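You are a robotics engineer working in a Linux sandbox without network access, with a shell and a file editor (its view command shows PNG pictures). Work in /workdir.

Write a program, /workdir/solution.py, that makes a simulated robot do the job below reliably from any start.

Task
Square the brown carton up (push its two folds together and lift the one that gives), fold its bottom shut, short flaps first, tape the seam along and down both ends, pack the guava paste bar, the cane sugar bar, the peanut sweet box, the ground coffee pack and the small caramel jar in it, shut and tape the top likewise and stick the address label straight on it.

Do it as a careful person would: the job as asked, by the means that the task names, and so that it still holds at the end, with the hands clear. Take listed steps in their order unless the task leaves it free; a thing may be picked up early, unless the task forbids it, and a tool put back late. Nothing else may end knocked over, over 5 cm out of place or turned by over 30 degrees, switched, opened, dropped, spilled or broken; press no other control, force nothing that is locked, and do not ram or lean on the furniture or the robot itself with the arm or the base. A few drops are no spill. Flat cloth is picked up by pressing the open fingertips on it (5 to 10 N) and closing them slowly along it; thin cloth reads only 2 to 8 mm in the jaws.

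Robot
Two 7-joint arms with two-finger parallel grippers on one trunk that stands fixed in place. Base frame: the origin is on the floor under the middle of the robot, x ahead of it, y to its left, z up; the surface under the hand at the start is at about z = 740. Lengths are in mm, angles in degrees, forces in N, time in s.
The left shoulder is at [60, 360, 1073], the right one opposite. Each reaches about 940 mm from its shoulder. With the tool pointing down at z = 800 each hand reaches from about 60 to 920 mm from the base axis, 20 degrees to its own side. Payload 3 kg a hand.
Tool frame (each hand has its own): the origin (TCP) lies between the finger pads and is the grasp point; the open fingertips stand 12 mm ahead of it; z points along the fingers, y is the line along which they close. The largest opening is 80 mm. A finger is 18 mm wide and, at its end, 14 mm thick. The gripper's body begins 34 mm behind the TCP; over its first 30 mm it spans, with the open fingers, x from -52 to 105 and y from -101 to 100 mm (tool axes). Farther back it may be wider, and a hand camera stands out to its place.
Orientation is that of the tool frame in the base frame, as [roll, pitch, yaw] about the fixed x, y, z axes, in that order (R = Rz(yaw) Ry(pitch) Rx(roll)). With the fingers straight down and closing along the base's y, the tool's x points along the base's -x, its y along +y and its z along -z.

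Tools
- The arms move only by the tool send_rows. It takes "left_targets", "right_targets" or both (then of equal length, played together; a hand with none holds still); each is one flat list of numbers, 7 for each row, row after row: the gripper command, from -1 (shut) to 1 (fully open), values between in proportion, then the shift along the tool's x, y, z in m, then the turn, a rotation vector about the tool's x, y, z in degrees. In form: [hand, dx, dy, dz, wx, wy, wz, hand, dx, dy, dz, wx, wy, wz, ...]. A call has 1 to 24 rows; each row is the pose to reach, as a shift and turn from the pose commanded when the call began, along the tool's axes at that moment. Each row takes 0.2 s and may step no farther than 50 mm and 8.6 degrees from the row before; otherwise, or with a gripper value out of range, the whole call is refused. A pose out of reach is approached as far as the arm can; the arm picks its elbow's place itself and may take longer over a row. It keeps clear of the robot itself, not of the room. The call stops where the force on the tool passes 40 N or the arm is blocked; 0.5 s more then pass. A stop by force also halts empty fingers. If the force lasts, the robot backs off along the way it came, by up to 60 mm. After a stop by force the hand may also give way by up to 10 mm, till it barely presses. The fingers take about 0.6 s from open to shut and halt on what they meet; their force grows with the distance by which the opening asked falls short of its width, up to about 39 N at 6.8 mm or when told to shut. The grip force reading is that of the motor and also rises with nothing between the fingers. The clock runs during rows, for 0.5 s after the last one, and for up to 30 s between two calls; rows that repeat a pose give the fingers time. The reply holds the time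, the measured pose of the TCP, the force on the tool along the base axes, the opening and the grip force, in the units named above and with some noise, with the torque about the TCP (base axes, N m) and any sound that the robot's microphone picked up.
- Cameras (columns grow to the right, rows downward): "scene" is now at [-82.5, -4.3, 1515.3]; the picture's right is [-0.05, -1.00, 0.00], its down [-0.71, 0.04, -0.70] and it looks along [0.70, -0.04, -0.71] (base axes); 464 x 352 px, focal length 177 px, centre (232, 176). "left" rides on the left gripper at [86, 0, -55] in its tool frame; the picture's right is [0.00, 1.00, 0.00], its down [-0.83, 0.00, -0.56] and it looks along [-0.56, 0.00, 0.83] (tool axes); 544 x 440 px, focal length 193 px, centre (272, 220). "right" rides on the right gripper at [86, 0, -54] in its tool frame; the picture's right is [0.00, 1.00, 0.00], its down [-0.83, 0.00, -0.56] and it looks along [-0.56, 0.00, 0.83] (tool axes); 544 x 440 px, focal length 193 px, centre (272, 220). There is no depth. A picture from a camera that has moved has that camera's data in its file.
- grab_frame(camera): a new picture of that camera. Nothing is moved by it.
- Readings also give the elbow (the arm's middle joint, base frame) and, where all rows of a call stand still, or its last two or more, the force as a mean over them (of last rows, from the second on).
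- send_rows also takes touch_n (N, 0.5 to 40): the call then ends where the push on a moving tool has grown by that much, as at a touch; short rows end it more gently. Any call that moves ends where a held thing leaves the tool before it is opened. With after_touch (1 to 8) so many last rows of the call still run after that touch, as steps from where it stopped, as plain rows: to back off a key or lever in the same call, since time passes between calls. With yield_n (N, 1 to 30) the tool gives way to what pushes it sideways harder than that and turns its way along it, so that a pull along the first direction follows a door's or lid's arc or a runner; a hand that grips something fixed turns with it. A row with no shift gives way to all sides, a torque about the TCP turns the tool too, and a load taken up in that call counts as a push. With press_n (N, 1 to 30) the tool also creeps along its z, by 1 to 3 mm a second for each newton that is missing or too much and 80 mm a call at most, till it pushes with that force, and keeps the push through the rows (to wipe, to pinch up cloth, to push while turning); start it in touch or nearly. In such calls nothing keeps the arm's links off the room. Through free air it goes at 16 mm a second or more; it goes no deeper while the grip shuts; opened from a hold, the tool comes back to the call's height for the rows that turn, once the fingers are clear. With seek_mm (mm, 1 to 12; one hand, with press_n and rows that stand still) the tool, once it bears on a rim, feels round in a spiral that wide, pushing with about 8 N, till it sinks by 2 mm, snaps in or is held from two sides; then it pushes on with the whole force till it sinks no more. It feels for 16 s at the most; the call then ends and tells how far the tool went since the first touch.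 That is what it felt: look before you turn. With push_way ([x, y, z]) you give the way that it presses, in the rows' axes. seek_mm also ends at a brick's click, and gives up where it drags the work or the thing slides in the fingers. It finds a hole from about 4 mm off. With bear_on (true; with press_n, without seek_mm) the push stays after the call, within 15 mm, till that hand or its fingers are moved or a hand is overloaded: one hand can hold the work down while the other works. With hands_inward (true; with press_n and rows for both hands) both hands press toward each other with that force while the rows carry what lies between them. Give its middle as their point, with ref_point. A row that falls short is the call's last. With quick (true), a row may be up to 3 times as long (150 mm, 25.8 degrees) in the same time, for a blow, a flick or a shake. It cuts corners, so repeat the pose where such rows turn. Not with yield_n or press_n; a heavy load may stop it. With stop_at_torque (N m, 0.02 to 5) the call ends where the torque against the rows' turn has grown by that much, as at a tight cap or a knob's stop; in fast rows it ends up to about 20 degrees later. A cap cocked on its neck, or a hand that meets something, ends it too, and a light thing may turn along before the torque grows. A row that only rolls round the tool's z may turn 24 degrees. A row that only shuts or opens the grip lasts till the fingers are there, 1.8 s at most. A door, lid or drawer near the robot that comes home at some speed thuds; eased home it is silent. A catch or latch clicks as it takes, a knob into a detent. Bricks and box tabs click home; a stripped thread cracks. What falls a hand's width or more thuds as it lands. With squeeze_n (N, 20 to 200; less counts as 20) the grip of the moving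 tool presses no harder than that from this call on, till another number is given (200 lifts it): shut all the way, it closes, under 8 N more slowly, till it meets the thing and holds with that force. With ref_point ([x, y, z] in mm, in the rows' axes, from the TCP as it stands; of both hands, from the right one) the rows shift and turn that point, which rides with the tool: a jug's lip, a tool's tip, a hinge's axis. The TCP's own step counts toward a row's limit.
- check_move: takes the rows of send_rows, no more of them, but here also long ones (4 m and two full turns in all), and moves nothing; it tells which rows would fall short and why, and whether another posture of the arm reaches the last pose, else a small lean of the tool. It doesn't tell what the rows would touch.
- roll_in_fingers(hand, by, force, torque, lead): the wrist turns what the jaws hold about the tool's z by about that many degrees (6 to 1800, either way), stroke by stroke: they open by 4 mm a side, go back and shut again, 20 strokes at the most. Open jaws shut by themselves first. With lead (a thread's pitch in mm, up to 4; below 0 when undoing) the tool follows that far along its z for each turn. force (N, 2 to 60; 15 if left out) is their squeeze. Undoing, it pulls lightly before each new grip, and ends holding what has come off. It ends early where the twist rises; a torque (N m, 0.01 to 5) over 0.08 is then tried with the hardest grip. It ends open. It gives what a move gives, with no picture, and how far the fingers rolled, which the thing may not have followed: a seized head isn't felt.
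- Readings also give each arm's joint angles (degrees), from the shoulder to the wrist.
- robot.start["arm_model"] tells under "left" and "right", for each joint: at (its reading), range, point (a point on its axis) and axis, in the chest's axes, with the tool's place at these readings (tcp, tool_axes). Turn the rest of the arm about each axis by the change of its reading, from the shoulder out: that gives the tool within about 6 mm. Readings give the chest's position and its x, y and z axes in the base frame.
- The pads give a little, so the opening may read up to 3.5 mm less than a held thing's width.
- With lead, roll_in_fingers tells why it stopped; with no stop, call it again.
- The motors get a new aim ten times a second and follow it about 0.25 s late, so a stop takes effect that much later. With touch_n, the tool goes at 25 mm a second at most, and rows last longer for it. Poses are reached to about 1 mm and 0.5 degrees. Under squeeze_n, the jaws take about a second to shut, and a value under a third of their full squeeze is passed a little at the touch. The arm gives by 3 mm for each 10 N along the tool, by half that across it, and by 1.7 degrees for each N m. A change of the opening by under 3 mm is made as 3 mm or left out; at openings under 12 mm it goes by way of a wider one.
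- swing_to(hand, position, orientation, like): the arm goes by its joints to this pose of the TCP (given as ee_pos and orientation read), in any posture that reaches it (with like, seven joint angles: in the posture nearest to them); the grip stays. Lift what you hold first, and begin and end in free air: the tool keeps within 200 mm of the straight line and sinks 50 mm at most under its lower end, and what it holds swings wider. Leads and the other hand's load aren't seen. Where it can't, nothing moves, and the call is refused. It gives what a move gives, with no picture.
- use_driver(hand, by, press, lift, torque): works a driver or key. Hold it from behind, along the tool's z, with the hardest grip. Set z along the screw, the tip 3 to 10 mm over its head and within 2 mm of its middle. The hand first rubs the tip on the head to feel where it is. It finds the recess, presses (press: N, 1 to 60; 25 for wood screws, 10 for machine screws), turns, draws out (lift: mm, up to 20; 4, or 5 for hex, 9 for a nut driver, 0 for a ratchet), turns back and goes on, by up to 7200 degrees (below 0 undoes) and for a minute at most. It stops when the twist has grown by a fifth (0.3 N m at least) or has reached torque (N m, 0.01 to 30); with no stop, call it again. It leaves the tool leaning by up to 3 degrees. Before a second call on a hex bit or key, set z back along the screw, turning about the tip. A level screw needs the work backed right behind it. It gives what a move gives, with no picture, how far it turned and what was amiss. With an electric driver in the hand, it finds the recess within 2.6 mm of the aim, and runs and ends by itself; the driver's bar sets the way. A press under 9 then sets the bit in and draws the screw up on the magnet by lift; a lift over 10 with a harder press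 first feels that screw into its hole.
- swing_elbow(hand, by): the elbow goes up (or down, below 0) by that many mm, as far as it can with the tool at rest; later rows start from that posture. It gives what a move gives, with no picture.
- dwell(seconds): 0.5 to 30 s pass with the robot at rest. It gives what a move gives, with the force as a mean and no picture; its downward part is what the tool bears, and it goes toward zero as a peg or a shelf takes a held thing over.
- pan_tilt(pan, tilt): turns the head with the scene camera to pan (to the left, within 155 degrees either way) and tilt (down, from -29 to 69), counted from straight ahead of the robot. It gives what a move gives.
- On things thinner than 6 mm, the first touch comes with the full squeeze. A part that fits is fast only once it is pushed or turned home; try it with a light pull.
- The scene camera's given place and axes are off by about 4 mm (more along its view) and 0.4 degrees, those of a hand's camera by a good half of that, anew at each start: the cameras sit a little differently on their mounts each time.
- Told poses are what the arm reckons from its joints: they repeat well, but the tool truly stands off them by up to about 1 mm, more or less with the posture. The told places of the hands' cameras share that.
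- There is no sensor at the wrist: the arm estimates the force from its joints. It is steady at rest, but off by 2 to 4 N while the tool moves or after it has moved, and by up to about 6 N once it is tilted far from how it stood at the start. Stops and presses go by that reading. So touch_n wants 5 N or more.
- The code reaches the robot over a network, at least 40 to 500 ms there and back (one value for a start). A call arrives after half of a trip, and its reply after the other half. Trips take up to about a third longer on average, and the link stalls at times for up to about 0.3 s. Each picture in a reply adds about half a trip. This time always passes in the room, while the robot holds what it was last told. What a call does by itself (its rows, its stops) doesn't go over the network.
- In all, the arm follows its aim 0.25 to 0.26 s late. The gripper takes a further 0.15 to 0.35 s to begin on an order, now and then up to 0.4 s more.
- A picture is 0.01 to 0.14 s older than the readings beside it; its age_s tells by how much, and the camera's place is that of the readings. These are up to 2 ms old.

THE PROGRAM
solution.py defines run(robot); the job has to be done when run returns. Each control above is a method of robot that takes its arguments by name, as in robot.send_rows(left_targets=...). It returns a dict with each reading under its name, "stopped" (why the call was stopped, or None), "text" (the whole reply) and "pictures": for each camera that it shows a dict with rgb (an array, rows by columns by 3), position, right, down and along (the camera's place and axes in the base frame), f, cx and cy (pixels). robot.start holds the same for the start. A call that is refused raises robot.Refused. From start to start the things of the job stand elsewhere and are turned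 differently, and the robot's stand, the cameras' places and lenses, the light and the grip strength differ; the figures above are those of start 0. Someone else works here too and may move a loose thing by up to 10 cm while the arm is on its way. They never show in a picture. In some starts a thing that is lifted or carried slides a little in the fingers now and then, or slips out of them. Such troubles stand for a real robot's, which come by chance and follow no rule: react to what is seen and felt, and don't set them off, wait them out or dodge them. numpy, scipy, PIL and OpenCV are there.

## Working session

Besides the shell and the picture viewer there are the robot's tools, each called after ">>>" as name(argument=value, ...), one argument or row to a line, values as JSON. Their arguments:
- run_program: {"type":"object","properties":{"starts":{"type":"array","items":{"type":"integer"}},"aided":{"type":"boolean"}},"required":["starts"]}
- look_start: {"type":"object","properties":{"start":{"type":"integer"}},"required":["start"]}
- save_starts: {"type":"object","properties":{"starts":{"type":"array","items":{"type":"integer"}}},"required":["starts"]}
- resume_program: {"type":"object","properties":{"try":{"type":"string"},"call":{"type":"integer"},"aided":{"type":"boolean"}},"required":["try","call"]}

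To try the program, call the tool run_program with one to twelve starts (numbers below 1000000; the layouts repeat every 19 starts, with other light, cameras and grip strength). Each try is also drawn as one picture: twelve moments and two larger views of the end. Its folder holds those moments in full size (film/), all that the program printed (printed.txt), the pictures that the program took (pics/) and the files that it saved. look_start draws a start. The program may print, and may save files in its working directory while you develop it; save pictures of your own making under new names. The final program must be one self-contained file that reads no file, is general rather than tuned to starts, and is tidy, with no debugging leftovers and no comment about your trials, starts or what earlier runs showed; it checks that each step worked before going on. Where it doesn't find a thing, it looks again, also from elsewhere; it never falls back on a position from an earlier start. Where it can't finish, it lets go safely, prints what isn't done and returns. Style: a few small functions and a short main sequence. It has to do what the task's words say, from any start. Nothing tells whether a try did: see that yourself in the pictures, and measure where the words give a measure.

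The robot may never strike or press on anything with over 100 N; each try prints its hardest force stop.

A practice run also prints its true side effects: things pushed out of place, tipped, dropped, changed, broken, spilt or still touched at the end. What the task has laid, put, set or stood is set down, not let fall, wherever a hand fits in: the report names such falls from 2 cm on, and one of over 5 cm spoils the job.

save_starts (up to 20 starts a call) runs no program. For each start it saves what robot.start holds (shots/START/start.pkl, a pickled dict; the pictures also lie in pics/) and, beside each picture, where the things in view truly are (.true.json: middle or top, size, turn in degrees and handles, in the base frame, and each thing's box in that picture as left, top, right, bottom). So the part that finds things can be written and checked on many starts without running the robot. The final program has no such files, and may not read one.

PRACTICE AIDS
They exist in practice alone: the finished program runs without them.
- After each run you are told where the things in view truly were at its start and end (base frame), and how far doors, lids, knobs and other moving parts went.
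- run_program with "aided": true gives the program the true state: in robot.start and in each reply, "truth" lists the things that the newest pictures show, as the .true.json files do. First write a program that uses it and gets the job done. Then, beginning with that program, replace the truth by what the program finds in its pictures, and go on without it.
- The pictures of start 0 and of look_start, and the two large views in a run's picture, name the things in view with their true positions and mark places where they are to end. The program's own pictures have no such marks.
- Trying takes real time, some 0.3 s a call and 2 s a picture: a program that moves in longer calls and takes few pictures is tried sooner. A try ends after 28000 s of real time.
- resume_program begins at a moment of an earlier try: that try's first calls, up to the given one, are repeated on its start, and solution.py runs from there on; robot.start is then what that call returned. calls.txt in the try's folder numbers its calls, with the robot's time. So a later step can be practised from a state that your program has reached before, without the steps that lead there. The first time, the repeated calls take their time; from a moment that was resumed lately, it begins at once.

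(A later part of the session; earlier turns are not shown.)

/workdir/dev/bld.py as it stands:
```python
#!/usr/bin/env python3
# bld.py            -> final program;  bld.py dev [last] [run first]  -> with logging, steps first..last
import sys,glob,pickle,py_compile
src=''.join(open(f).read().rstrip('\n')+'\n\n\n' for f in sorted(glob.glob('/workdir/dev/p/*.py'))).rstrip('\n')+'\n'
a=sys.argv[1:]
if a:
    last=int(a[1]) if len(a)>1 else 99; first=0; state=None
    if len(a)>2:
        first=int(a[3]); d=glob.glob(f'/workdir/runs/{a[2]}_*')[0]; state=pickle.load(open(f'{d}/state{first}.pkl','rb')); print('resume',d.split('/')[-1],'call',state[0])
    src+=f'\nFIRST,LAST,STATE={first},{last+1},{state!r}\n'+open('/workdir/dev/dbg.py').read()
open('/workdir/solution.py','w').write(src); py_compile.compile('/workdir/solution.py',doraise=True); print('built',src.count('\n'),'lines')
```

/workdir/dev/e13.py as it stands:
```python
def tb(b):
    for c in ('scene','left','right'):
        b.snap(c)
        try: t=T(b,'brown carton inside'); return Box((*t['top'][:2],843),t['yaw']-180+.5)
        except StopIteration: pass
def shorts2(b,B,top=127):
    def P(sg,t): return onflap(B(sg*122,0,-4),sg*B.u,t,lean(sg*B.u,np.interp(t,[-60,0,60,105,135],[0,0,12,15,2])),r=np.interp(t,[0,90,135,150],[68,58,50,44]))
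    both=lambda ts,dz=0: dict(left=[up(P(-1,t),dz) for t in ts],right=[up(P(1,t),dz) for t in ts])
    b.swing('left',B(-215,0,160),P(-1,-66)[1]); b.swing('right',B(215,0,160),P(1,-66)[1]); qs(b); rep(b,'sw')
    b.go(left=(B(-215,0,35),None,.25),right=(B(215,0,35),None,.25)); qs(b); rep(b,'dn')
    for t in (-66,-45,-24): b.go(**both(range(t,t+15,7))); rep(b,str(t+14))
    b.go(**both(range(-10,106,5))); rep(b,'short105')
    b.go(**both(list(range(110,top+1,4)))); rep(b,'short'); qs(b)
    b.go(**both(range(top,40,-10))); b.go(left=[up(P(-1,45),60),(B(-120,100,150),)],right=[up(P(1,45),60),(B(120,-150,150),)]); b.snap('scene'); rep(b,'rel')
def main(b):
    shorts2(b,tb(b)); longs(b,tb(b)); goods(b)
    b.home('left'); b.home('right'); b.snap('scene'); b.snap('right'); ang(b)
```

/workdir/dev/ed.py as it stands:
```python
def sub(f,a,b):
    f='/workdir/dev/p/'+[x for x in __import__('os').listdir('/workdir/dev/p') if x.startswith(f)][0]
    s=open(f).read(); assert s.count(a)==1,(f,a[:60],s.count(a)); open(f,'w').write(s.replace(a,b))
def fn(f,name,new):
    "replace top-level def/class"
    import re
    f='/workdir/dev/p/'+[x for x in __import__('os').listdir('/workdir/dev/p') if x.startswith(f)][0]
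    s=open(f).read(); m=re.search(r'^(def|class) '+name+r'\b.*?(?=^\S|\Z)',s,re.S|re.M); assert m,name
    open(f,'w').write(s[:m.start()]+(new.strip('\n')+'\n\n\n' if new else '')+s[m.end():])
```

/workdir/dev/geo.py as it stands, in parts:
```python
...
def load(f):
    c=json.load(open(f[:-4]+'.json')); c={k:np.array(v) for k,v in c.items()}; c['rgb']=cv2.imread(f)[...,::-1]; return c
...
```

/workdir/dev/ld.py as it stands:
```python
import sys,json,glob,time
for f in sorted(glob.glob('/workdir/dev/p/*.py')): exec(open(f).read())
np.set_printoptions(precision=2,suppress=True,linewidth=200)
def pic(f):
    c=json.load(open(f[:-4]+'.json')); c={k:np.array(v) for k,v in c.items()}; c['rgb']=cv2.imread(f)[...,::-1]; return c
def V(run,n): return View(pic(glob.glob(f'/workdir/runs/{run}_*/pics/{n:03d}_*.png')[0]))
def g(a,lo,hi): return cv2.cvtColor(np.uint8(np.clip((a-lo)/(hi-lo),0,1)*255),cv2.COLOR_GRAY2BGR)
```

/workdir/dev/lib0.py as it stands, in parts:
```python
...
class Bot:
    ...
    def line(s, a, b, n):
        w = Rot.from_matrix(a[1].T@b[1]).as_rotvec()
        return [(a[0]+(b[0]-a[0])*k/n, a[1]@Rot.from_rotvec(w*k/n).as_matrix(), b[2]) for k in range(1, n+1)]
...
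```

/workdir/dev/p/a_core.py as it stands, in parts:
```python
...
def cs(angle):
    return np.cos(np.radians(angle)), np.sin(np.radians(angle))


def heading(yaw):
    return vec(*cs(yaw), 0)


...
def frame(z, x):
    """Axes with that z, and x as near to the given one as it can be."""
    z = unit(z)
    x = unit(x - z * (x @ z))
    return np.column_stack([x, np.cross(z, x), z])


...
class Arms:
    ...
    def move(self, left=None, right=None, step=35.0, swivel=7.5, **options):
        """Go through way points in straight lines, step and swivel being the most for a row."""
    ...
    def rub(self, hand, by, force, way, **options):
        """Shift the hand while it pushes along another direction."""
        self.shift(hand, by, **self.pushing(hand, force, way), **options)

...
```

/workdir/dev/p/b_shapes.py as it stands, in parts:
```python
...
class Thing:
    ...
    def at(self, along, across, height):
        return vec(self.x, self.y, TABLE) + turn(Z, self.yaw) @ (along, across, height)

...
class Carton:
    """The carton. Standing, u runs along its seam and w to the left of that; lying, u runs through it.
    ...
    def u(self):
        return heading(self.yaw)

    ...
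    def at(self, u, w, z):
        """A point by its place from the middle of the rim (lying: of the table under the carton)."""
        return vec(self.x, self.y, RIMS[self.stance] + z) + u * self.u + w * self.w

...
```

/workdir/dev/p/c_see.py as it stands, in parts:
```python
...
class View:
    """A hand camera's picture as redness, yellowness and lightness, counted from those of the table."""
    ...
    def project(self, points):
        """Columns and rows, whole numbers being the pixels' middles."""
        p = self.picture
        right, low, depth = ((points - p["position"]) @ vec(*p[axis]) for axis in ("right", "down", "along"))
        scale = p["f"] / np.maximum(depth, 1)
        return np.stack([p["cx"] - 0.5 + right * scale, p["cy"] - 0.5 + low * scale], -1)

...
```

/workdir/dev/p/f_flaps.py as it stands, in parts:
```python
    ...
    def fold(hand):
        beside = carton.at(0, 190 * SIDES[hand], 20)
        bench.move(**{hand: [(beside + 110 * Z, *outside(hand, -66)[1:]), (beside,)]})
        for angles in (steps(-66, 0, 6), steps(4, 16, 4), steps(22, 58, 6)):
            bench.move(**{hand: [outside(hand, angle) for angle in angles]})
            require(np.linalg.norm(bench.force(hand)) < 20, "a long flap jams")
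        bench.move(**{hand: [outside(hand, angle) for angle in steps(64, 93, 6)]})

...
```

```bash
cd /workdir/dev; python3 - <<'E'
from ed import sub,fn
fn('e','astride','''
def astride(carton, fold, corner):
    """The right hand over the lying tube's upper right edge: one finger on its side, one above its top.

    fold tells how far to the left of the carton's middle the fold on the table lies.
    """
    (c, s), lean = cs(corner), np.interp(corner, (40, 60), (-0.04, 0.12))
    R = frame(lean * carton.w - 0.36 * carton.u - Z, -heading(carton.yaw + 40))
    lower = 80 * R[2, 1]
    tip = carton.at(15, fold - 242 - 170 * c + lower * min(c / s, lean), max(4 + 170 * s - lower, 4))
    return tip - R @ (-9, -40, 12), R, 80
''')
sub('e','''    first = 48 if carton.corner < 12 else carton.corner
''','''    first = 48 if carton.corner < 12 else carton.corner
''')
sub('e','''            bench.rub("right", rise * Z, force, carton.w, step=rise / 6)
''','''            bench.rub("right", rise * Z, force, carton.w, step=rise / 6)
''')
E
./bld.py dev 5; python3 -c "
from ld import *
c=Carton(590,-40,0,'lying',2)
for k in (2,48,90,135):
    p,R,_=astride(c,205,k); print(k,p,R[2],p+R@(-9,40,12),p+R@(-9,-54,12))
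"
```

```text
built 1252 lines
2 [ 577.56 -222.97  765.66] [ 0.28  0.2  -0.94] [ 554.58 -187.44  759.75] [ 613.82 -258.04  741.24]
48 [ 577.78 -166.85  874.07] [ 0.24  0.24 -0.94] [ 555.11 -130.83  870.33] [ 613.73 -200.69  847.55]
90 [578.13 -55.27 914.5 ] [ 0.18  0.31 -0.93] [556.07 -18.69 914.  ] [613.56 -87.2  885.08]
135 [578.13  40.33 864.71] [ 0.18  0.31 -0.93] [556.07  76.91 864.21] [613.56   8.39 835.29]
```

>>> run_program(
  starts=[0],
  aided=true,
)

```text
start 0: the program ran to its end; ended at 185 s after 88 calls; force stops 0; side effects: sweets carton left bottom is still touched; sweets carton back bottom is still touched; sweets carton right bottom is still touched; picture: runs/096_start0/film.png
truly, at the start (base frame, mm): guava paste bar middle [575.0, 258.0, 756.0], turned -54.0 degrees; brown carton inside top [665.0, 75.0, 828.0], turned -90.0 degrees; cane sugar bar middle [755.0, 309.0, 754.0], turned -83.0 degrees; peanut sweet box middle [847.0, 295.0, 757.0], turned 52.0 degrees; ground coffee pack middle [794.0, 488.0, 759.0], turned 75.0 degrees; small caramel jar middle [665.0, 386.0, 770.0], turned -84.0 degrees; address label middle [695.0, -485.0, 815.0], turned -90.0 degrees; brown carton back bottom flap middle [616.0, -95.0, 752.0], turned to 0.0 degrees (shut 90.0, open 0.0); brown carton right bottom flap middle [620.0, -130.0, 745.0], turned to -0.0 degrees (shut 90.0, open 0.0); brown carton back wall middle [710.0, -95.0, 752.0], turned to 178.0 degrees (shut 90.0, open 0.0); brown carton front bottom flap middle [616.0, 75.0, 742.0], turned to 0.0 degrees (shut 90.0, open 0.0); brown carton left bottom flap middle [620.0, 110.0, 749.0], turned to 0.0 degrees (shut 90.0, open 0.0); brown carton left wall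 middle [710.0, 110.0, 749.0], turned to 2.0 degrees (shut 90.0, open 0.0); brown carton back top flap middle [804.0, -95.0, 752.0], turned to 0.0 degrees (shut 90.0, open 0.0); red tape gun middle [724.0, -316.0, 769.0], turned 2.0 degrees; brown carton front top flap middle [804.0, 75.0, 742.0], turned to 0.0 degrees (shut 90.0, open 0.0)
truly, at the end (base frame, mm): brown carton middle [690.0, 39.0, 876.0], turned 135.0 degrees; guava paste bar middle [574.0, 260.0, 756.0], turned -53.0 degrees; brown carton inside top [629.0, -22.0, 921.0], turned 135.0 degrees; cane sugar bar middle [755.0, 309.0, 754.0], turned -83.0 degrees; peanut sweet box middle [847.0, 295.0, 757.0], turned 52.0 degrees; ground coffee pack middle [794.0, 488.0, 759.0], turned 75.0 degrees; small caramel jar middle [665.0, 386.0, 770.0], turned -84.0 degrees; address label middle [695.0, -485.0, 815.0], turned -90.0 degrees; brown carton back bottom flap middle [588.0, -54.0, 951.0], turned to 55.9 degrees (shut 90.0, open 0.0); brown carton right bottom flap middle [570.0, 35.0, 922.0], turned to 91.8 degrees (shut 90.0, open 0.0); brown carton front bottom flap middle [713.0, 62.0, 956.0], turned to -48.7 degrees (shut 90.0, open 0.0); brown carton left bottom flap middle [683.0, -75.0, 922.0], turned to 91.7 degrees (shut 90.0, open 0.0); brown carton back wall middle [563.0, -79.0, 876.0], turned to 92.3 degrees (shut 90.0, open 0.0); brown carton right wall middle [541.0, 66.0, 876.0], turned to 87.7 degrees (shut 90.0, open 0.0); brown carton left wall middle [712.0, -106.0, 876.0], turned to 87.7 degrees (shut 90.0, open 0.0); brown carton back top flap middle [563.0, -79.0, 783.0], turned to -0.1 degrees (shut 90.0, open 0.0)
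truly, parts that move: brown carton back bottom flap turns from 90 (shut) to 0 (open) degrees: 0 at the start, -97.5 to 56 on the way, 55.9 at the end; brown carton right bottom flap turns from 90 (shut) to 0 (open) degrees: -0 at the start, -0 to 130.1 on the way, 91.8 at the end; brown carton back wall turns from 90 (shut) to 0 (open) degrees: 178 at the start, 45 to 178 on the way, 92.3 at the end; brown carton front bottom flap turns from 90 (shut) to 0 (open) degrees: 0 at the start, -96.5 to 0.5 on the way, -48.7 at the end; brown carton left bottom flap turns from 90 (shut) to 0 (open) degrees: 0 at the start, 0 to 127.9 on the way, 91.7 at the end; brown carton left wall turns from 90 (shut) to 0 (open) degrees: 2 at the start, 2 to 135 on the way, 87.7 at the end; brown carton back top flap turns from 90 (shut) to 0 (open) degrees: 0 at the start, -0.2 to 0.8 on the way, -0.1 at the end; brown carton front top flap turns from 90 (shut) to 0 (open) degrees: 0 at the start, -0.1 to 2.6 on the way, 2.6 at the end
ended: stopped in row 3 (left hand): the arm was blocked (hand on something outside); the commanded pose is
```

```bash
cd /workdir; cut -c1-220 runs/096_start0/log.txt | sed -n '23,130p'
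```

```text
  19 t31 square_up>open_out l[584 202 753] F[1 1 -1] w50.0 r[588 -218 766] F[0 0 -1] w80.0
  20 t32 square_up>open_out l[585 190 753] F[0 1 0] w50.0 r[588 -207 765] F[0 0 -2] w80.0
  21 t35 open_out>press r[589 -191 765] F[2 -22 1] w80.0
  22 t37 open_out>rub r[589 -189 773] F[2 -26 0] w80.0
  23 t39 open_out>rub r[589 -187 786] F[1 -26 0] w80.0
  24 t41 open_out>rub r[589 -183 806] F[0 -24 2] w80.0
  25 t42 open_out>rub r[589 -176 833] F[1 -19 5] w80.0
  26 t44 open_out>rub r[588 -166 858] F[0 -13 5] w80.0
  27 t46 open_out>rub r[586 -155 881] F[1 -5 0] w80.0
  28 t50 square_up>open_out l[587 197 761] F[0 15 10] w50.0 r[586 -81 919] F[1 -9 6] w80.0
  29 t53 open_out>press r[586 -79 918] F[-2 -11 17] w80.0
  30 t55 square_up>overbend l[583 215 764] F[2 -1 -1] w50.0
  31 t58 square_up>overbend l[577 342 1040] F[0 -2 0] w50.0
  32 t61 square_up>overbend r[583 -24 907] F[2 2 10] w80.0
  33 t64 square_up>overbend r[580 15 868] F[2 0 2] w80.0
  34 t67 overbend>press r[580 15 868] F[-6 -5 21] w80.0
  35 t71 square_up>overbend r[587 -148 906] F[2 -1 4] w80.0
  36 t73 square_up>overbend r[586 -146 1065] F[1 1 -1] w80.0
  37 t75 measure_carton>swing l[600 216 1190] F[2 1 -1] w50.0 q[8 -3 0 108 23 74 -88]
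  38 t78 measure_carton>swing r[600 -224 1190] F[-2 1 -1] w80.0 q[2 -3 5 107 23 75 -89]
FIT 39 card 0.99 lying 598 -10 5.2 c68 flaps [0 0 0 0] | true in [551 16 828] yaw -85.0 bw [601 -41 904] bbf=2 lw=69
STEP 2 stand it bottom up n=40 t=78
  41 t82 park>swing l[620 331 1100] F[0 0 -1] w50.0 q[5 1 -2 113 0 66 3]
  42 t88 stand_up r[455 -56 1048] F[-1 -1 0] w40.0
  43 t90 stand_up r[480 -55 915] F[-2 -2 2] w40.0
  44 t93 stand_up>grip r[480 -55 915] F[-1 -2 1] w3.2
  45 t95 stand_up r[481 -55 1085] F[-2 0 -1] w3.2
  46 t100 stand_up r[548 -42 1085] F[0 0 -3] w3.2
  47 t102 stand_up r[547 -63 1085] F[-1 0 -2] w3.2
  48 t105 stand_up r[548 -63 1003] F[-1 -1 -1] w3.2
  49 t107 stand_up>grip r[548 -63 1003] F[0 -1 -1] w28.2
  50 t109 stand_up r[548 -64 1122] F[0 0 -2] w28.2
  51 t112 measure_carton>swing l[600 190 1190] F[2 1 -1] w50.0 q[9 -3 2 107 23 73 -86]
  52 t117 measure_carton>swing r[600 -250 1190] F[-2 0 -1] w28.2 q[-2 -4 6 108 23 76 -92]
FIT 53 card 0.99 bottom up 617 -15 -45.8 c82 flaps [6 2 7 0] | true in [626 -27 921] yaw 135.0 bw [546 -67 876] bbf=-1 lw=81
STEP 3 spread the long bottom flaps n=54 t=117
  55 t120 spread>swing l[668 79 1129] F[1 1 0] w50.0 q[9 25 16 76 4 85 -112]
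  56 t122 spread>swing r[566 -108 1129] F[-1 0 0] w28.2 q[17 -5 8 119 6 55 -22]
  57 t128 spread_long_flaps>spread l[734 82 941] F[-2 -2 5] w49.8 r[502 -112 940] F[1 2 6] w50.2
  58 t129 spread_long_flaps>spread l[734 82 936] F[-1 -2 5] w49.8 r[502 -112 934] F[0 2 6] w50.2
  59 t131 spread_long_flaps>spread l[712 62 1125] F[2 0 0] w50.0 r[523 -92 1126] F[-1 1 -2] w50.2
  60 t134 measure_carton>swing l[600 206 1190] F[1 0 0] w50.0 q[7 -3 2 107 23 73 -87]
  61 t136 measure_carton>swing r[600 -235 1189] F[-1 1 -2] w50.2 q[15 -4 -9 108 22 75 -89]
FIT 62 card 0.98 bottom up 620 -19 -45.8 c85 flaps [5 4 -52 -52] | true in [626 -25 921] yaw 135.0 bw [553 -72 876] bbf=-50 fbf=-49 ftf=1 lw=84
STEP 4 fold the short bottom flaps n=63 t=136
  64 t140 fold_short_flaps>swing l[517 88 1123] F[1 1 0] w50.0 q[27 -5 4 116 0 68 -15]
  65 t142 shut_short_flaps>fold_short_flaps l[517 87 998] F[0 1 0] w50.0
  66 t144 fold_short_flaps>swing r[724 -125 1123] F[-2 0 -1] w50.2 q[19 29 1 71 0 81 -115]
  67 t146 shut_short_flaps>fold_short_flaps r[723 -124 999] F[-1 -1 -2] w50.2
  68 t152 shut_short_flaps>fold_short_flaps l[573 29 933] F[3 -1 3] w50.0 r[667 -66 932] F[-3 1 2] w50.0
  69 t153 shut_short_flaps>fold_short_flaps l[571 31 925] F[3 -1 3] w50.0 r[669 -69 926] F[-2 2 1] w50.2
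  70 t155 shut_short_flaps>fold_short_flaps l[566 37 909] F[4 -3 2] w50.0 r[674 -74 909] F[-2 0 0] w50.2
  71 t158 shut_short_flaps>fold_short_flaps l[560 43 1042] F[1 2 -1] w50.0 r[680 -82 1042] F[1 0 -1] w50.2
  72 t159 shut_short_flaps>fold_short_flaps l[608 137 1096] F[1 0 -1] w50.0 r[596 -209 1098] F[0 -2 -1] w50.2
  73 t162 measure_carton>swing l[600 201 1191] F[2 0 0] w50.0 q[17 -3 -7 107 22 73 -86]
  74 t163 measure_carton>swing r[600 -239 1190] F[0 1 -2] w50.2 q[5 -4 1 107 23 75 -90]
FIT 75 card 0.98 bottom up 620 -18 -45.4 c91 flaps [80 82 -52 -52] | true in [621 -19 921] yaw 135.0 bw [558 -79 876] bbf=-49 btf=1 fbf=-49 ftf=1 lbf=67 lw=89 rbf=68
STEP 5 fold the long bottom flaps n=76 t=163
  77 t167 fold_long_flaps>swing l[691 52 1097] F[1 1 0] w50.0 q[26 28 0 75 0 77 -109]
  78 t169 fold_long_flaps>swing r[485 -151 1097] F[-1 0 -1] w50.2 q[25 -19 0 138 4 52 -22]
  79 t171 shut_long_flaps>fold_long_flaps l[649 10 982] F[1 0 0] w80.0
  80 t173 shut_long_flaps>fold_long_flaps l[649 10 935] F[2 -1 2] w80.0
  81 t175 fold_long_flaps>fold r[484 -152 947] F[0 0 0] w50.2
  82 t178 fold_long_flaps>fold r[548 -91 1005] F[-2 -2 1] w50.2
  83 t180 fold_long_flaps>fold r[562 -77 999] F[-3 -2 2] w50.2
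  84 t183 fold_long_flaps>fold r[586 -53 969] F[-1 -1 8] w50.2
  85 t184 fold_long_flaps>fold r[587 -52 969] F[-1 -2 6] w50.0 stopped in row 3 (left hand): the arm was blocked (hand on something outside); the commanded pose is now the m
FAIL 5 fold the long bottom flaps Failed stopped in row 3 (left hand): the arm was blocked (hand on something outside); the commanded pose is now the measured one @ shut_long_flaps>fold_long_flaps>fold>move><genexpr>>pla
    bbf=56 fbf=-49 ftf=3 lbf=92 lw=88 rbf=92
```

```bash
cd /workdir/dev; grep -n "def longs" -A26 fl.py e13.py | cut -c1-220 | head -80
```

```text
fl.py:30:def longs(b,B):
fl.py-31-    P=lambda sg,t: onflap(B(0,sg*86.5,0),sg*B.w,t,lean(sg*B.w,np.interp(t,[-60,0,60],[10,25,45])),r=np.interp(t,[0,60],[66,52]))
fl.py-32-    Rh=lean(B.w,0)
fl.py-33-    b.go(left=(B(0,100,150),Rh,1),right=(B(0,-190,150),)+P(-1,-66)[1:])
fl.py-34-    b.go(left=[(B(0,40,130),),(B(0,40,55),)],right=[(B(0,-190,60),),(B(0,-190,20),)])
fl.py-35-    b.go(left=(B(0,40,7),),step=8); rep(b,'hold')
fl.py-36-    b.go(right=[P(-1,t) for t in range(-66,1,6)]); rep(b,'r0')
fl.py-37-    for t in (24,48,72): b.go(right=[P(-1,k) for k in range(t-18,t+1,6)]); rep(b,'r%d'%t)
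fl.py-38-    b.go(right=[P(-1,t) for t in (78,84,90,93)]); rep(b,'r90'); qs(b)
fl.py-39-    b.go(left=[(B(0,45,70),),(B(0,100,130),),(B(0,190,130),)+P(1,-66)[1:],(B(0,190,20),)]); rep(b,'left off')
fl.py-40-    b.go(left=[P(1,t) for t in range(-66,1,6)]); rep(b,'l0')
fl.py-41-    b.go(left=[P(1,t) for t in range(6,55,6)]); rep(b,'l54')
fl.py-42-    b.go(left=[P(1,t) for t in (60,66,72,78,84,90,93,93,93)]); rep(b,'l90'); qs(b)
fl.py-43-    both=lambda ts,dz=0: dict(left=[up(P(1,t),dz) for t in ts],right=[up(P(-1,t),dz) for t in ts])
fl.py-44-    b.go(**both(range(80,10,-10))); b.go(left=(B(0,150,150),),right=(B(0,-150,150),)); b.snap('scene'); rep(b,'rel')
fl.py-45-def centre(b):
fl.py-46-    t=T(b,'brown carton inside'); a=V(*T(b,'brown carton back wall')['centre']); c=V(*t['top']); yaw=(t['yaw']+90)%180-90
fl.py-47-    u=rot('z',yaw)[:,0]; c=c+u*((a-c)@u)/2; c[2]=a[2]+51; log(c,yaw)
fl.py-48-    return Box(c,yaw)
```

```bash
cd /workdir/dev; python3 - <<'E'
from ed import sub,fn
sub('f','''    bench.move(left=[(carton.at(0, 40, 130), None, 80), (carton.at(0, 40, 55),)])
    bench.move(left=(carton.at(0, 40, 7),), step=8)
    fold("right")
    bench.move(left=[(carton.at(0, 45, 70),), (carton.at(0, 100, 130),)])''','''    bench.move(left=[(carton.at(0, 50, 130), None, 80), (carton.at(0, 50, 65),)])
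    bench.move(left=(carton.at(0, 50, 7),), step=8)
    fold("right")
    bench.move(left=[(carton.at(0, 55, 70),), (carton.at(0, 100, 130),)])''')
E
./bld.py dev 8 096 5
```

```text
resume 096_start0 call 76
built 1252 lines
```

>>> resume_program(
  try="096_start0",
  call=76,
  aided=true,
)

```text
start 0: the program ran to its end; ended at 268 s after 50 calls; force stops 0; side effects: sweets carton back bottom is still touched; sweets carton front bottom is still touched; yard tape gun is still touched; picture: runs/097_start0/film.png
truly, at the start (base frame, mm): guava paste bar middle [575.0, 258.0, 756.0], turned -54.0 degrees; brown carton inside top [665.0, 75.0, 828.0], turned -90.0 degrees; cane sugar bar middle [755.0, 309.0, 754.0], turned -83.0 degrees; peanut sweet box middle [847.0, 295.0, 757.0], turned 52.0 degrees; ground coffee pack middle [794.0, 488.0, 759.0], turned 75.0 degrees; small caramel jar middle [665.0, 386.0, 770.0], turned -84.0 degrees; address label middle [695.0, -485.0, 815.0], turned -90.0 degrees; brown carton back bottom flap middle [616.0, -95.0, 752.0], turned to 0.0 degrees (shut 90.0, open 0.0); brown carton right bottom flap middle [620.0, -130.0, 745.0], turned to -0.0 degrees (shut 90.0, open 0.0); brown carton back wall middle [710.0, -95.0, 752.0], turned to 178.0 degrees (shut 90.0, open 0.0); brown carton front bottom flap middle [616.0, 75.0, 742.0], turned to 0.0 degrees (shut 90.0, open 0.0); brown carton left bottom flap middle [620.0, 110.0, 749.0], turned to 0.0 degrees (shut 90.0, open 0.0); brown carton left wall middle [710.0, 110.0, 749.0], turned to 2.0 degrees (shut 90.0, open 0.0); brown carton back top flap middle [804.0, -95.0, 752.0], turned to 0.0 degrees (shut 90.0, open 0.0); red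 tape gun middle [724.0, -316.0, 769.0], turned 2.0 degrees; brown carton front top flap middle [804.0, 75.0, 742.0], turned to 0.0 degrees (shut 90.0, open 0.0)
truly, at the end (base frame, mm): brown carton middle [685.0, 43.0, 876.0], turned 135.0 degrees; guava paste bar middle [574.0, 260.0, 756.0], turned -53.0 degrees; brown carton inside top [623.0, -19.0, 921.0], turned 135.0 degrees; cane sugar bar middle [755.0, 309.0, 754.0], turned -83.0 degrees; peanut sweet box middle [847.0, 295.0, 757.0], turned 52.0 degrees; ground coffee pack middle [794.0, 488.0, 759.0], turned 75.0 degrees; small caramel jar middle [665.0, 386.0, 770.0], turned -84.0 degrees; address label middle [695.0, -485.0, 815.0], turned -90.0 degrees; brown carton right bottom flap middle [565.0, 38.0, 923.0], turned to 90.0 degrees (shut 90.0, open 0.0); red tape gun middle [822.0, -219.0, 900.0], turned 134.0 degrees; brown carton right wall middle [535.0, 69.0, 876.0], turned to 88.3 degrees (shut 90.0, open 0.0); brown carton back bottom flap middle [589.0, -46.0, 927.0], turned to 90.3 degrees (shut 90.0, open 0.0); brown carton front bottom flap middle [654.0, 12.0, 927.0], turned to 90.3 degrees (shut 90.0, open 0.0); brown carton back wall middle [558.0, -77.0, 876.0], turned to 91.7 degrees (shut 90.0, open 0.0); brown carton left bottom flap middle [678.0, -72.0, 923.0], turned to 90.0 degrees (shut 90.0, open 0.0); brown carton right top flap middle [536.0, 69.0, 786.0], turned to -0.0 degrees (shut 90.0, open 0.0)
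truly, parts that move: brown carton back bottom flap turns from 90 (shut) to 0 (open) degrees: 0 at the start, -97.5 to 90.3 on the way, 90.3 at the end; brown carton right bottom flap turns from 90 (shut) to 0 (open) degrees: -0 at the start, -0 to 130.1 on the way, 90 at the end; brown carton back wall turns from 90 (shut) to 0 (open) degrees: 178 at the start, 45 to 178 on the way, 91.7 at the end; brown carton front bottom flap turns from 90 (shut) to 0 (open) degrees: 0 at the start, -96.5 to 90.3 on the way, 90.3 at the end; brown carton left bottom flap turns from 90 (shut) to 0 (open) degrees: 0 at the start, 0 to 127.9 on the way, 90 at the end; brown carton left wall turns from 90 (shut) to 0 (open) degrees: 2 at the start, 2 to 135 on the way, 88.4 at the end; brown carton back top flap turns from 90 (shut) to 0 (open) degrees: 0 at the start, -0.2 to 1 on the way, 1 at the end; brown carton front top flap turns from 90 (shut) to 0 (open) degrees: 0 at the start, -0.9 to 2.4 on the way, 1.2 at the end
ended: stopped in row 7 (right hand): the force on the tool changed by as much as was asked; the commanded
```

```bash
cd /workdir; cut -c1-260 runs/097_start0/log.txt | sed -n '8,130p'
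```

```text
  83 t181 fold_long_flaps>fold r[562 -77 1000] F[-1 -1 0] w50.2
  84 t184 fold_long_flaps>fold r[586 -54 970] F[-1 0 8] w50.2
  85 t186 fold_long_flaps>fold r[592 -48 944] F[0 0 5] w50.2
  86 t188 shut_long_flaps>fold_long_flaps l[690 52 1056] F[2 1 -2] w80.0
  87 t190 fold_long_flaps>fold l[756 116 947] F[1 1 0] w50.0
  88 t193 fold_long_flaps>fold l[692 54 1005] F[4 0 -1] w50.0
  89 t195 fold_long_flaps>fold l[679 41 1000] F[3 1 0] w50.0
  90 t197 fold_long_flaps>fold l[655 18 970] F[1 2 5] w49.8
  91 t199 fold_long_flaps>fold l[650 12 944] F[5 0 5] w50.0
  92 t202 shut_long_flaps>fold_long_flaps l[727 87 1097] F[2 -2 -1] w50.0 r[514 -124 1097] F[-1 0 -2] w50.2
  93 t205 measure_carton>swing l[600 202 1190] F[2 1 -1] w50.0 q[5 -3 4 107 23 73 -87]
  94 t207 measure_carton>swing r[600 -238 1190] F[1 0 -1] w50.2 q[3 -4 2 108 23 75 -90]
FIT 95 card 0.98 bottom up 622 -15 -45.4 c90 flaps [91 91 41 71] | true in [623 -19 921] yaw 135.0 bw [558 -77 876] bbf=50 btf=1 fbf=42 ftf=1 lbf=88 lw=88 rbf=89
STEP 6 tape the bottom n=96 t=207
  97 t211 lookouts>swing r[620 -330 1100] F[0 2 -1] w50.2 q[1 1 2 113 0 66 3]
FIT 98 tape gun 0.86 630 -336 2 | err -1.0 1.2 -0.5 tilt 0
  99 t217 approach>swing r[680 -334 1005] F[-2 -1 0] w50.2 q[-6 16 9 107 -3 57 -177]
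  100 t218 slide_gun>approach r[679 -334 915] F[-1 0 1] w40.2
FIT 101 tape gun 0.86 628 -338 2 | err -2.5 -1.5 -0.5 tilt 0
  102 t220 slide_gun>take r[679 -337 826] F[0 -1 1] w40.2
  103 t223 slide_gun>take r[679 -337 784] F[0 1 -2] w40.2
  104 t225 take>grip r[679 -338 784] F[1 1 -2] w21.8
  105 t227 take_gun>slide_gun r[679 -314 785] F[-2 -1 -2] w21.8
  106 t230 slide_gun>grip r[680 -315 786] F[0 0 -2] w39.8
  107 t231 take_gun>slide_gun r[679 -315 935] F[1 -1 0] w39.8
  108 t233 approach>swing r[622 -316 976] F[-1 0 0] w39.8 q[-5 3 9 140 -8 11 -171]
  109 t235 take_gun>approach r[622 -317 885] F[0 0 0] w39.8
FIT 110 tape gun 0.84 631 -318 2 | err 0.5 -1.5 0.5 tilt 0
  111 t236 take_gun>take r[664 -316 805] F[-1 -1 0] w39.8
  112 t239 take_gun>take r[681 -316 768] F[-1 -1 0] w39.8
  113 t241 take>grip r[681 -316 769] F[-1 -2 1] w21.8
  114 t243 tape_shut>take_gun r[681 -316 799] F[-1 0 -7] w21.8
  115 t245 tape_shut>take_gun r[681 -316 1069] F[-2 0 -6] w21.8
  116 t250 tape_shut>tape_far_end r[780 -274 1129] F[0 -2 -4] w21.8
  117 t252 tape_far_end>swing r[869 -266 1050] F[-1 -1 -4] w21.8 q[-39 62 59 74 38 45 -39]
  118 t255 tape_far_end>swing l[658 119 1097] F[2 1 0] w50.0 q[13 11 8 103 3 57 -26]
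  119 t257 tape_shut>tape_far_end l[573 35 1002] F[0 0 1] w80.0
  120 t259 tape_shut>tape_far_end l[573 34 951] F[1 0 10] w79.6
  121 t262 tape_far_end>press l[573 35 943] F[-4 5 25] w79.0
  122 t265 tape_far_end>roll r[852 -246 936] F[0 -2 -4] w21.8
  123 t267 feel_wall>roll r[844 -240 936] F[0 -1 -4] w21.8 heard: rip stopped in row 7 (right hand): the force on the tool changed by as much as was asked; the commanded pose now l
FAIL 6 tape the bottom Failed stopped in row 7 (right hand): the force on the tool changed by as much as was asked; the commanded pose now lies on the row's line, as far along as the tool got @ tape_shut>tape_far_end>feel_wall>roll>move><genexpr>>play>call>cal
    bbf=90 btf=1 fbf=90 ftf=1 lbf=90 lw=88 rbf=90
```

```bash
cd /workdir/dev; python3 - <<'E'
from ed import sub,fn
sub('a','''        if "touch" in stopped and "touch_n" in arguments:''','''        if "as much as was asked" in stopped:''')
E
./bld.py dev 10 097 6
```

```text
resume 097_start0 call 96
built 1252 lines
```

>>> resume_program(
  try="097_start0",
  call=96,
  aided=true,
)

```text
start 0: the program ran to its end; ended at 459 s after 109 calls; force stops 0; side effects: none; picture: runs/098_start0/film.png
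truly, at the start (base frame, mm): guava paste bar middle [575.0, 258.0, 756.0], turned -54.0 degrees; brown carton inside top [665.0, 75.0, 828.0], turned -90.0 degrees; cane sugar bar middle [755.0, 309.0, 754.0], turned -83.0 degrees; peanut sweet box middle [847.0, 295.0, 757.0], turned 52.0 degrees; ground coffee pack middle [794.0, 488.0, 759.0], turned 75.0 degrees; small caramel jar middle [665.0, 386.0, 770.0], turned -84.0 degrees; address label middle [695.0, -485.0, 815.0], turned -90.0 degrees; brown carton back bottom flap middle [616.0, -95.0, 752.0], turned to 0.0 degrees (shut 90.0, open 0.0); brown carton right bottom flap middle [620.0, -130.0, 745.0], turned to -0.0 degrees (shut 90.0, open 0.0); brown carton back wall middle [710.0, -95.0, 752.0], turned to 178.0 degrees (shut 90.0, open 0.0); brown carton front bottom flap middle [616.0, 75.0, 742.0], turned to 0.0 degrees (shut 90.0, open 0.0); brown carton left bottom flap middle [620.0, 110.0, 749.0], turned to 0.0 degrees (shut 90.0, open 0.0); brown carton left wall middle [710.0, 110.0, 749.0], turned to 2.0 degrees (shut 90.0, open 0.0); brown carton back top flap middle [804.0, -95.0, 752.0], turned to 0.0 degrees (shut 90.0, open 0.0); red tape gun middle [724.0, -316.0, 769.0], turned 2.0 degrees; brown carton front top flap middle [804.0, 75.0, 742.0], turned to 0.0 degrees (shut 90.0, open 0.0)
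truly, at the end (base frame, mm): brown carton middle [569.0, -90.0, 792.0], turned 133.0 degrees; guava paste bar middle [571.0, 258.0, 756.0], turned -56.0 degrees; brown carton inside top [633.0, -31.0, 748.0], turned 133.0 degrees; cane sugar bar middle [755.0, 309.0, 754.0], turned -83.0 degrees; peanut sweet box middle [847.0, 295.0, 757.0], turned 52.0 degrees; ground coffee pack middle [794.0, 488.0, 759.0], turned 75.0 degrees; small caramel jar middle [665.0, 386.0, 770.0], turned -84.0 degrees; address label middle [695.0, -485.0, 815.0], turned -90.0 degrees; brown carton right top flap middle [524.0, 83.0, 867.0], turned to -50.1 degrees (shut 90.0, open 0.0); brown carton front top flap middle [546.0, -113.0, 872.0], turned to -48.7 degrees (shut 90.0, open 0.0); brown carton back top flap middle [716.0, 54.0, 872.0], turned to -48.4 degrees (shut 90.0, open 0.0); brown carton left top flap middle [738.0, -141.0, 867.0], turned to -49.5 degrees (shut 90.0, open 0.0); brown carton right wall middle [548.0, 60.0, 792.0], turned to 88.3 degrees (shut 90.0, open 0.0); brown carton left wall middle [715.0, -118.0, 792.0], turned to 88.3 degrees (shut 90.0, open 0.0); brown carton back wall middle [693.0, 32.0, 792.0], turned to 91.7 degrees (shut 90.0, open 0.0); red tape gun middle [721.0, -296.0, 769.0], turned 2.0 degrees
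truly, parts that move: brown carton back bottom flap turns from 90 (shut) to 0 (open) degrees: 0 at the start, -49.4 to 90.3 on the way, 90 at the end; brown carton right bottom flap turns from 90 (shut) to 0 (open) degrees: -0 at the start, -0 to 93.5 on the way, 89.8 at the end; brown carton back wall turns from 90 (shut) to 0 (open) degrees: 178 at the start, 91.1 to 178 on the way, 91.7 at the end; brown carton front bottom flap turns from 90 (shut) to 0 (open) degrees: 0 at the start, -48.9 to 90.3 on the way, 90.1 at the end; brown carton left bottom flap turns from 90 (shut) to 0 (open) degrees: 0 at the start, 0 to 93.4 on the way, 89.8 at the end; brown carton left wall turns from 90 (shut) to 0 (open) degrees: 2 at the start, 2 to 88.9 on the way, 88.3 at the end; brown carton back top flap turns from 90 (shut) to 0 (open) degrees: 0 at the start, -96.7 to 1 on the way, -48.4 at the end; brown carton front top flap turns from 90 (shut) to 0 (open) degrees: 0 at the start, -97.3 to 2.4 on the way, -48.7 at the end
```

```bash
cd /workdir; cut -c1-200 runs/098_start0/log.txt | sed -n '29,150p'
```

```text
  124 t269 tape_far_end>roll r[844 -238 962] F[0 -2 0] w21.8 heard: rip
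  125 t273 tape_far_end>roll r[788 -184 1098] F[0 -1 -5] w21.8
  126 t275 tape_far_end>elbow r[788 -183 1098] F[0 0 -4] w21.8 q[-54 81 88 101 -55 22 -1]
  127 t277 tape_far_end>roll r[752 -148 1120] F[-1 0 -5] w21.8
  128 t278 tape_far_end>elbow r[752 -148 1121] F[-1 0 -5] w21.8 q[-55 81 91 106 -82 24 13]
  129 t280 tape_far_end>roll r[718 -114 1128] F[-2 -1 -3] w21.8
  130 t282 tape_far_end>press r[718 -114 1125] F[0 -2 8] w21.8
  131 t285 roll_on_top>rub r[652 -46 1125] F[0 -3 4] w21.8 heard: rip, rip
  132 t287 tape_shut>tape_seam_and_near_end l[571 36 964] F[0 2 -1] w80.0
  133 t291 tape_shut>tape_seam_and_near_end l[688 24 974] F[2 0 0] w19.6
  134 t293 tape_shut>tape_seam_and_near_end l[683 18 945] F[1 2 4] w19.6
  135 t296 tape_seam_and_near_end>press l[684 18 944] F[-4 5 20] w19.6
  136 t299 roll_on_top>rub r[551 56 1122] F[-3 0 -2] w21.8 heard: rip, rip
  137 t304 tape_seam_and_near_end>roll r[413 195 1022] F[0 0 -4] w21.8 the left forearm leant on something, up to 11 N
  138 t306 feel_wall>roll r[418 191 1022] F[-2 1 -4] w21.8 heard: rip stopped in row 5 (right hand): the force on the tool changed by as much as was asked; the commanded pose now l
  139 t310 tape_seam_and_near_end>roll r[418 191 967] F[-6 4 -1] w21.8 heard: rip
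  140 t312 tape_seam_and_near_end>roll r[431 178 994] F[-3 1 -3] w21.8
  141 t314 tape_seam_and_near_end>roll r[444 165 1013] F[-3 1 -4] w21.8
  142 t315 tape_seam_and_near_end>roll r[454 155 1025] F[-5 3 -4] w21.8
  143 t317 tape_seam_and_near_end>roll r[466 143 1037] F[-4 4 -4] w21.8 heard: snap
  144 t320 tape_seam_and_near_end>roll r[426 183 1005] F[0 -2 -4] w21.8
  145 t325 tape_shut>tape_seam_and_near_end l[560 365 1146] F[1 0 1] w19.6
  146 t329 tape_shut>tape_seam_and_near_end r[538 71 1027] F[-1 -1 -4] w21.8
  147 t333 tape_shut>put_gun_down r[680 -314 800] F[-1 0 -5] w21.8
  148 t335 tape_shut>put_gun_down r[680 -314 769] F[0 0 -3] w21.8
  149 t337 put_gun_down>grip r[680 -314 769] F[0 0 0] w39.8
  150 t339 tape_shut>put_gun_down r[679 -314 999] F[-1 -2 -1] w39.8
  151 t342 measure_carton>swing l[600 205 1190] F[1 2 0] w19.6 q[1 -3 8 107 23 74 -87]
  152 t347 measure_carton>swing r[600 -236 1190] F[-1 0 -2] w39.8 q[-7 -4 13 107 23 75 -90]
FIT 153 card 0.98 bottom up 624 -16 -44.6 c90 flaps [90 82 77 106] | true in [626 -19 921] yaw 136.0 bw [562 -78 876] bbf=90 fbf=90 ftf=2 lbf=90 lw=88 rbf=90
STEP 7 turn the carton over n=154 t=347
  155 t350 turn_over>swing l[601 133 1030] F[1 -1 1] w19.6 q[34 9 -12 114 2 58 -68]
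  156 t352 turn_over>swing r[647 -165 1030] F[1 0 -1] w39.8 q[14 14 4 106 -1 60 -72]
  157 t353 turn_over l[601 133 990] F[0 2 0] w49.6 r[648 -166 991] F[-1 -1 1] w49.8
  158 t354 turn_over>carry_between l[601 134 917] F[1 0 0] w49.6 r[648 -166 917] F[0 0 -1] w49.8
  159 t355 turn_over>carry_between l[601 120 917] F[2 2 0] w49.6 r[647 -152 917] F[-1 -2 0] w49.8
  160 t357 turn_over>carry_between l[601 117 917] F[0 10 2] w49.8 r[648 -150 917] F[2 -8 0] w50.2
  161 t360 turn_over>carry_between l[708 147 917] F[4 7 2] w50.0 r[553 -76 917] F[-2 -9 1] w50.4
  162 t362 turn_over>carry_between l[720 156 916] F[2 0 -1] w49.6 r[540 -87 917] F[0 1 -2] w49.8
  163 t363 turn_over>carry_between l[721 156 1028] F[1 0 -3] w49.6 r[541 -86 1030] F[0 -1 -2] w49.8
  164 t366 turn_over l[630 197 1024] F[2 -1 -1] w79.6 r[629 -128 1022] F[-1 -2 0] w80.0
  165 t368 turn_over>carry_between l[630 189 850] F[2 -2 -2] w79.6 r[630 -120 851] F[0 -1 0] w80.0
  166 t369 turn_over>carry_between l[630 176 849] F[2 1 -3] w79.6 r[630 -106 849] F[-1 0 0] w80.0
  167 t371 turn_over>carry_between l[630 172 849] F[0 11 -1] w79.8 r[632 -102 849] F[1 -12 1] w80.0
  168 t373 turn_over>carry_between l[631 172 949] F[1 9 -3] w79.8 r[632 -102 951] F[2 -14 0] w80.0
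  169 t377 turn_over>carry_between l[631 171 950] F[2 10 0] w80.0 r[632 -101 947] F[-1 -11 -2] w80.0
  170 t382 turn_over>carry_between l[632 172 950] F[5 10 -4] w79.6 r[631 -102 950] F[-4 -12 0] w80.0
  171 t384 turn_over>carry_between l[631 173 840] F[4 11 -3] w79.6 r[630 -101 840] F[-1 -12 -1] w80.0
  172 t386 turn_over>carry_between l[631 173 824] F[4 11 3] w79.6 r[630 -101 824] F[-3 -13 7] w80.0
  173 t387 turn_over>carry_between l[629 190 822] F[2 -1 -2] w79.6 r[629 -119 822] F[-1 1 0] w80.0
  174 t389 turn_over>carry_between l[630 190 1031] F[2 -2 -2] w79.6 r[630 -119 1030] F[-1 -1 -1] w80.0
  175 t393 measure_carton>swing l[600 255 1190] F[2 0 0] w79.6 q[-2 -4 6 108 23 76 -92]
  176 t397 measure_carton>swing r[600 -185 1191] F[-2 -1 -2] w80.0 q[10 -3 1 107 23 73 -85]
FIT 177 card 0.98 upright 630 38 -91.3 c93 flaps [6 0 0 1] | true in [706 33 947] yaw 90.0 bw [716 36 792] bbf=90 fbf=90 ftf=1 lbf=90 lw=88 rbf=90
STEP 8 set it straight n=178 t=397
  179 t402 park>swing l[620 330 1100] F[1 1 0] w79.6 q[-4 1 7 113 0 66 3]
  180 t404 move_to_work_spot>swing r[544 40 1033] F[0 0 -2] w80.0 q[47 16 -9 104 3 61 -51]
  181 t406 move_to_work_spot r[543 39 909] F[0 0 -1] w39.8
  182 t408 move_to_work_spot>grip r[543 39 908] F[0 0 -1] w3.2
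  183 t412 move_to_work_spot r[567 -90 909] F[-1 0 0] w3.2
  184 t414 move_to_work_spot>grip r[566 -91 909] F[0 0 0] w40.0
  185 t416 move_to_work_spot r[566 -92 1034] F[0 0 -1] w40.0
  186 t419 measure_carton>swing l[600 190 1191] F[2 0 0] w79.6 q[1 -3 9 107 23 73 -86]
  187 t420 measure_carton>swing r[600 -250 1191] F[0 -1 -2] w40.0 q[3 -4 1 108 23 76 -91]
FIT 188 card 0.98 upright 630 -28 -44.8 c92 flaps [6 -2 4 0] | true in [631 -33 748] yaw 135.0 bw [689 32 792] bbf=90 fbf=90 lbf=90 lw=88 rbf=90
STEP 9 spread the long top flaps n=189 t=420
  190 t424 spread>swing l[672 78 1046] F[1 0 0] w79.6 q[9 27 16 85 4 73 -113]
  191 t426 spread>swing r[587 -135 1047] F[0 -1 0] w40.0 q[11 1 12 125 6 44 -27]
  192 t432 spread_long_flaps>spread l[736 81 852] F[-1 -1 4] w49.6 r[524 -138 850] F[-1 -1 4] w50.0
  193 t434 spread_long_flaps>spread l[714 61 1037] F[3 0 -2] w49.6 r[545 -117 1038] F[0 0 0] w50.0
  194 t436 measure_carton>swing l[600 191 1190] F[2 0 0] w49.6 q[8 -3 2 107 23 73 -86]
  195 t439 measure_carton>swing r[600 -249 1190] F[0 0 -1] w50.0 q[4 -4 0 108 23 76 -91]
FIT 196 card 0.98 upright 630 -31 -45.0 c93 flaps [4 -4 -52 -51] | true in [633 -32 748] yaw 136.0 bw [690 33 792] bbf=90 btf=-49 fbf=90 ftf=-49 lbf=90 lw=88 rbf=90
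STEP 10 spread the short top flaps n=197 t=439
  198 t444 spread>swing l[560 100 1042] F[2 1 0] w49.6 q[15 -1 12 127 6 42 -22]
  199 t445 spread>swing r[700 -160 1043] F[1 0 0] w50.0 q[5 27 12 85 5 75 -121]
  200 t451 spread_short_flaps>spread l[497 101 844] F[3 -1 4] w49.6 r[763 -164 845] F[-2 1 3] w50.0
  201 t453 spread_short_flaps>spread l[518 80 1037] F[2 0 -1] w49.6 r[741 -142 1034] F[-1 0 -2] w50.0
  202 t456 measure_carton>swing l[600 190 1190] F[1 0 1] w49.6 q[8 -3 2 107 23 73 -85]
  203 t458 measure_carton>swing r[600 -251 1190] F[0 -1 0] w50.0 q[2 -4 3 108 23 76 -91]
FIT 204 card 0.98 upright 631 -29 -47.1 c92 flaps [-52 -50 -52 -51] | true in [633 -31 748] yaw 133.0 bw [693 32 792] bbf=90 btf=-48 fbf=90 ftf=-49 lbf=90 ltf=-50 lw=88 rbf=90 rtf=-50
```

```bash
cd /workdir/runs/098_start0; ls pics | tr '\n' ' '; python3 -c "
import cv2,numpy as np,glob
fs=sorted(glob.glob('pics/*_left.png')+glob.glob('pics/*_right.png'))
print(fs[3:8])
"; cat /workdir/dev/mont.py
```

```text
125_right.json 125_right.png 127_right.json 127_right.png 131_right.json 131_right.png 141_right.json 141_right.png 191_left.json 191_left.png 192_right.json 192_right.png 217_left.json 217_left.png 218_right.json 218_right.png 229_left.json 229_left.png 230_right.json 230_right.png 238_left.json 238_left.png 239_right.json 239_right.png 247_left.json 247_left.png 248_right.json 248_right.png ['pics/141_right.png', 'pics/191_left.png', 'pics/192_right.png', 'pics/217_left.png', 'pics/218_right.png']
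import sys,cv2,numpy as np
# mont.py out scale cols [r] files...
out,scale,cols=sys.argv[1],float(sys.argv[2]),int(sys.argv[3]); fs=sys.argv[4:]
flip=fs[0]=='r'
if flip: fs=fs[1:]
ims=[cv2.imread(f) for f in fs]
H=max(i.shape[0] for i in ims);W=max(i.shape[1] for i in ims)
o=[]
for f,i in zip(fs,ims):
    if flip and 'scene' not in f: i=i[::-1,::-1]
    c=np.zeros((H,W,3),np.uint8);c[:i.shape[0],:i.shape[1]]=i
    c=cv2.resize(c,None,fx=scale,fy=scale,interpolation=cv2.INTER_CUBIC if scale>1 else cv2.INTER_AREA)
    cv2.putText(c,f.split('/')[-1][:-4],(3,14),0,0.5,(0,255,0),1)
    o.append(c)
while len(o)%cols:o.append(o[0]*0)
cv2.imwrite(out,np.vstack([np.hstack(o[i:i+cols]) for i in range(0,len(o),cols)]))
```

View /workdir/runs/098_start0/fit153_card.jpg

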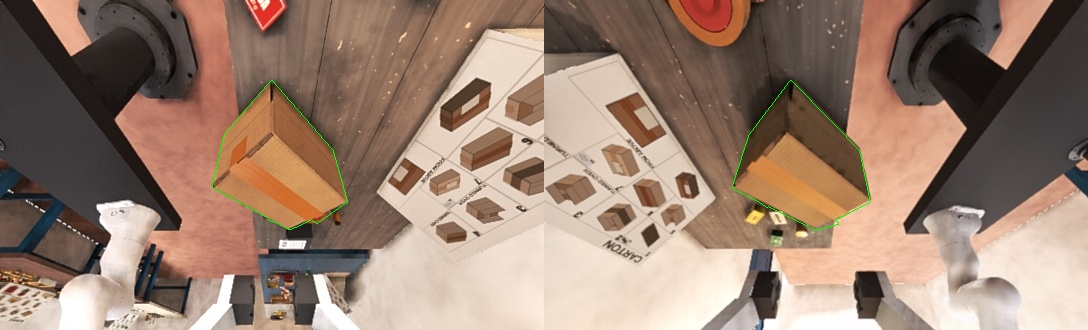

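```bash
cd /workdir/dev; cat > unf.py <<'E'
# unf.py run/fitNNN.pkl ... : unfolded top + end walls as seen by each camera
from ld import *
import pickle
rows=[]
for f in sys.argv[1:]:
    pics,_,c,_=pickle.load(open(glob.glob('/workdir/runs/'+f)[0],'rb')); c=Carton(**c); ims=[]
    s,w=np.meshgrid(np.arange(-215,215,.8),np.arange(95,-95,-.8))
    pts=c.at(0,0,2)+np.clip(s,-124,124)[...,None]*c.u+w[...,None]*c.w-np.maximum(abs(s)-124,0)[...,None]*Z
    for p in pics:
        v=View(p); im=cv2.remap(np.ascontiguousarray(p['rgb'][...,::-1]),np.float32(v.project(pts)),None,cv2.INTER_CUBIC)
        for k in (-174,-124,124,174): cv2.line(im,(int((k+215)/.8),0),(int((k+215)/.8),25),(0,255,0))
        ims.append(im)
    rows.append(np.hstack(ims))
cv2.imwrite('/tmp/u.png',np.vstack(rows))
E
python3 unf.py 098_start0/fit153.pkl
```

```text
(no output)
```

View /tmp/u.png

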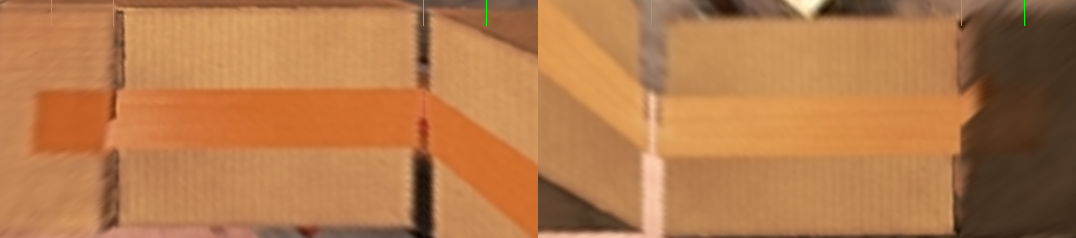

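```bash
cd /workdir/dev; cp ../runs/098_start0/state10.pkl /tmp/; ./bld.py dev 99 098 10
```

```text
resume 098_start0 call 197
built 1252 lines
```

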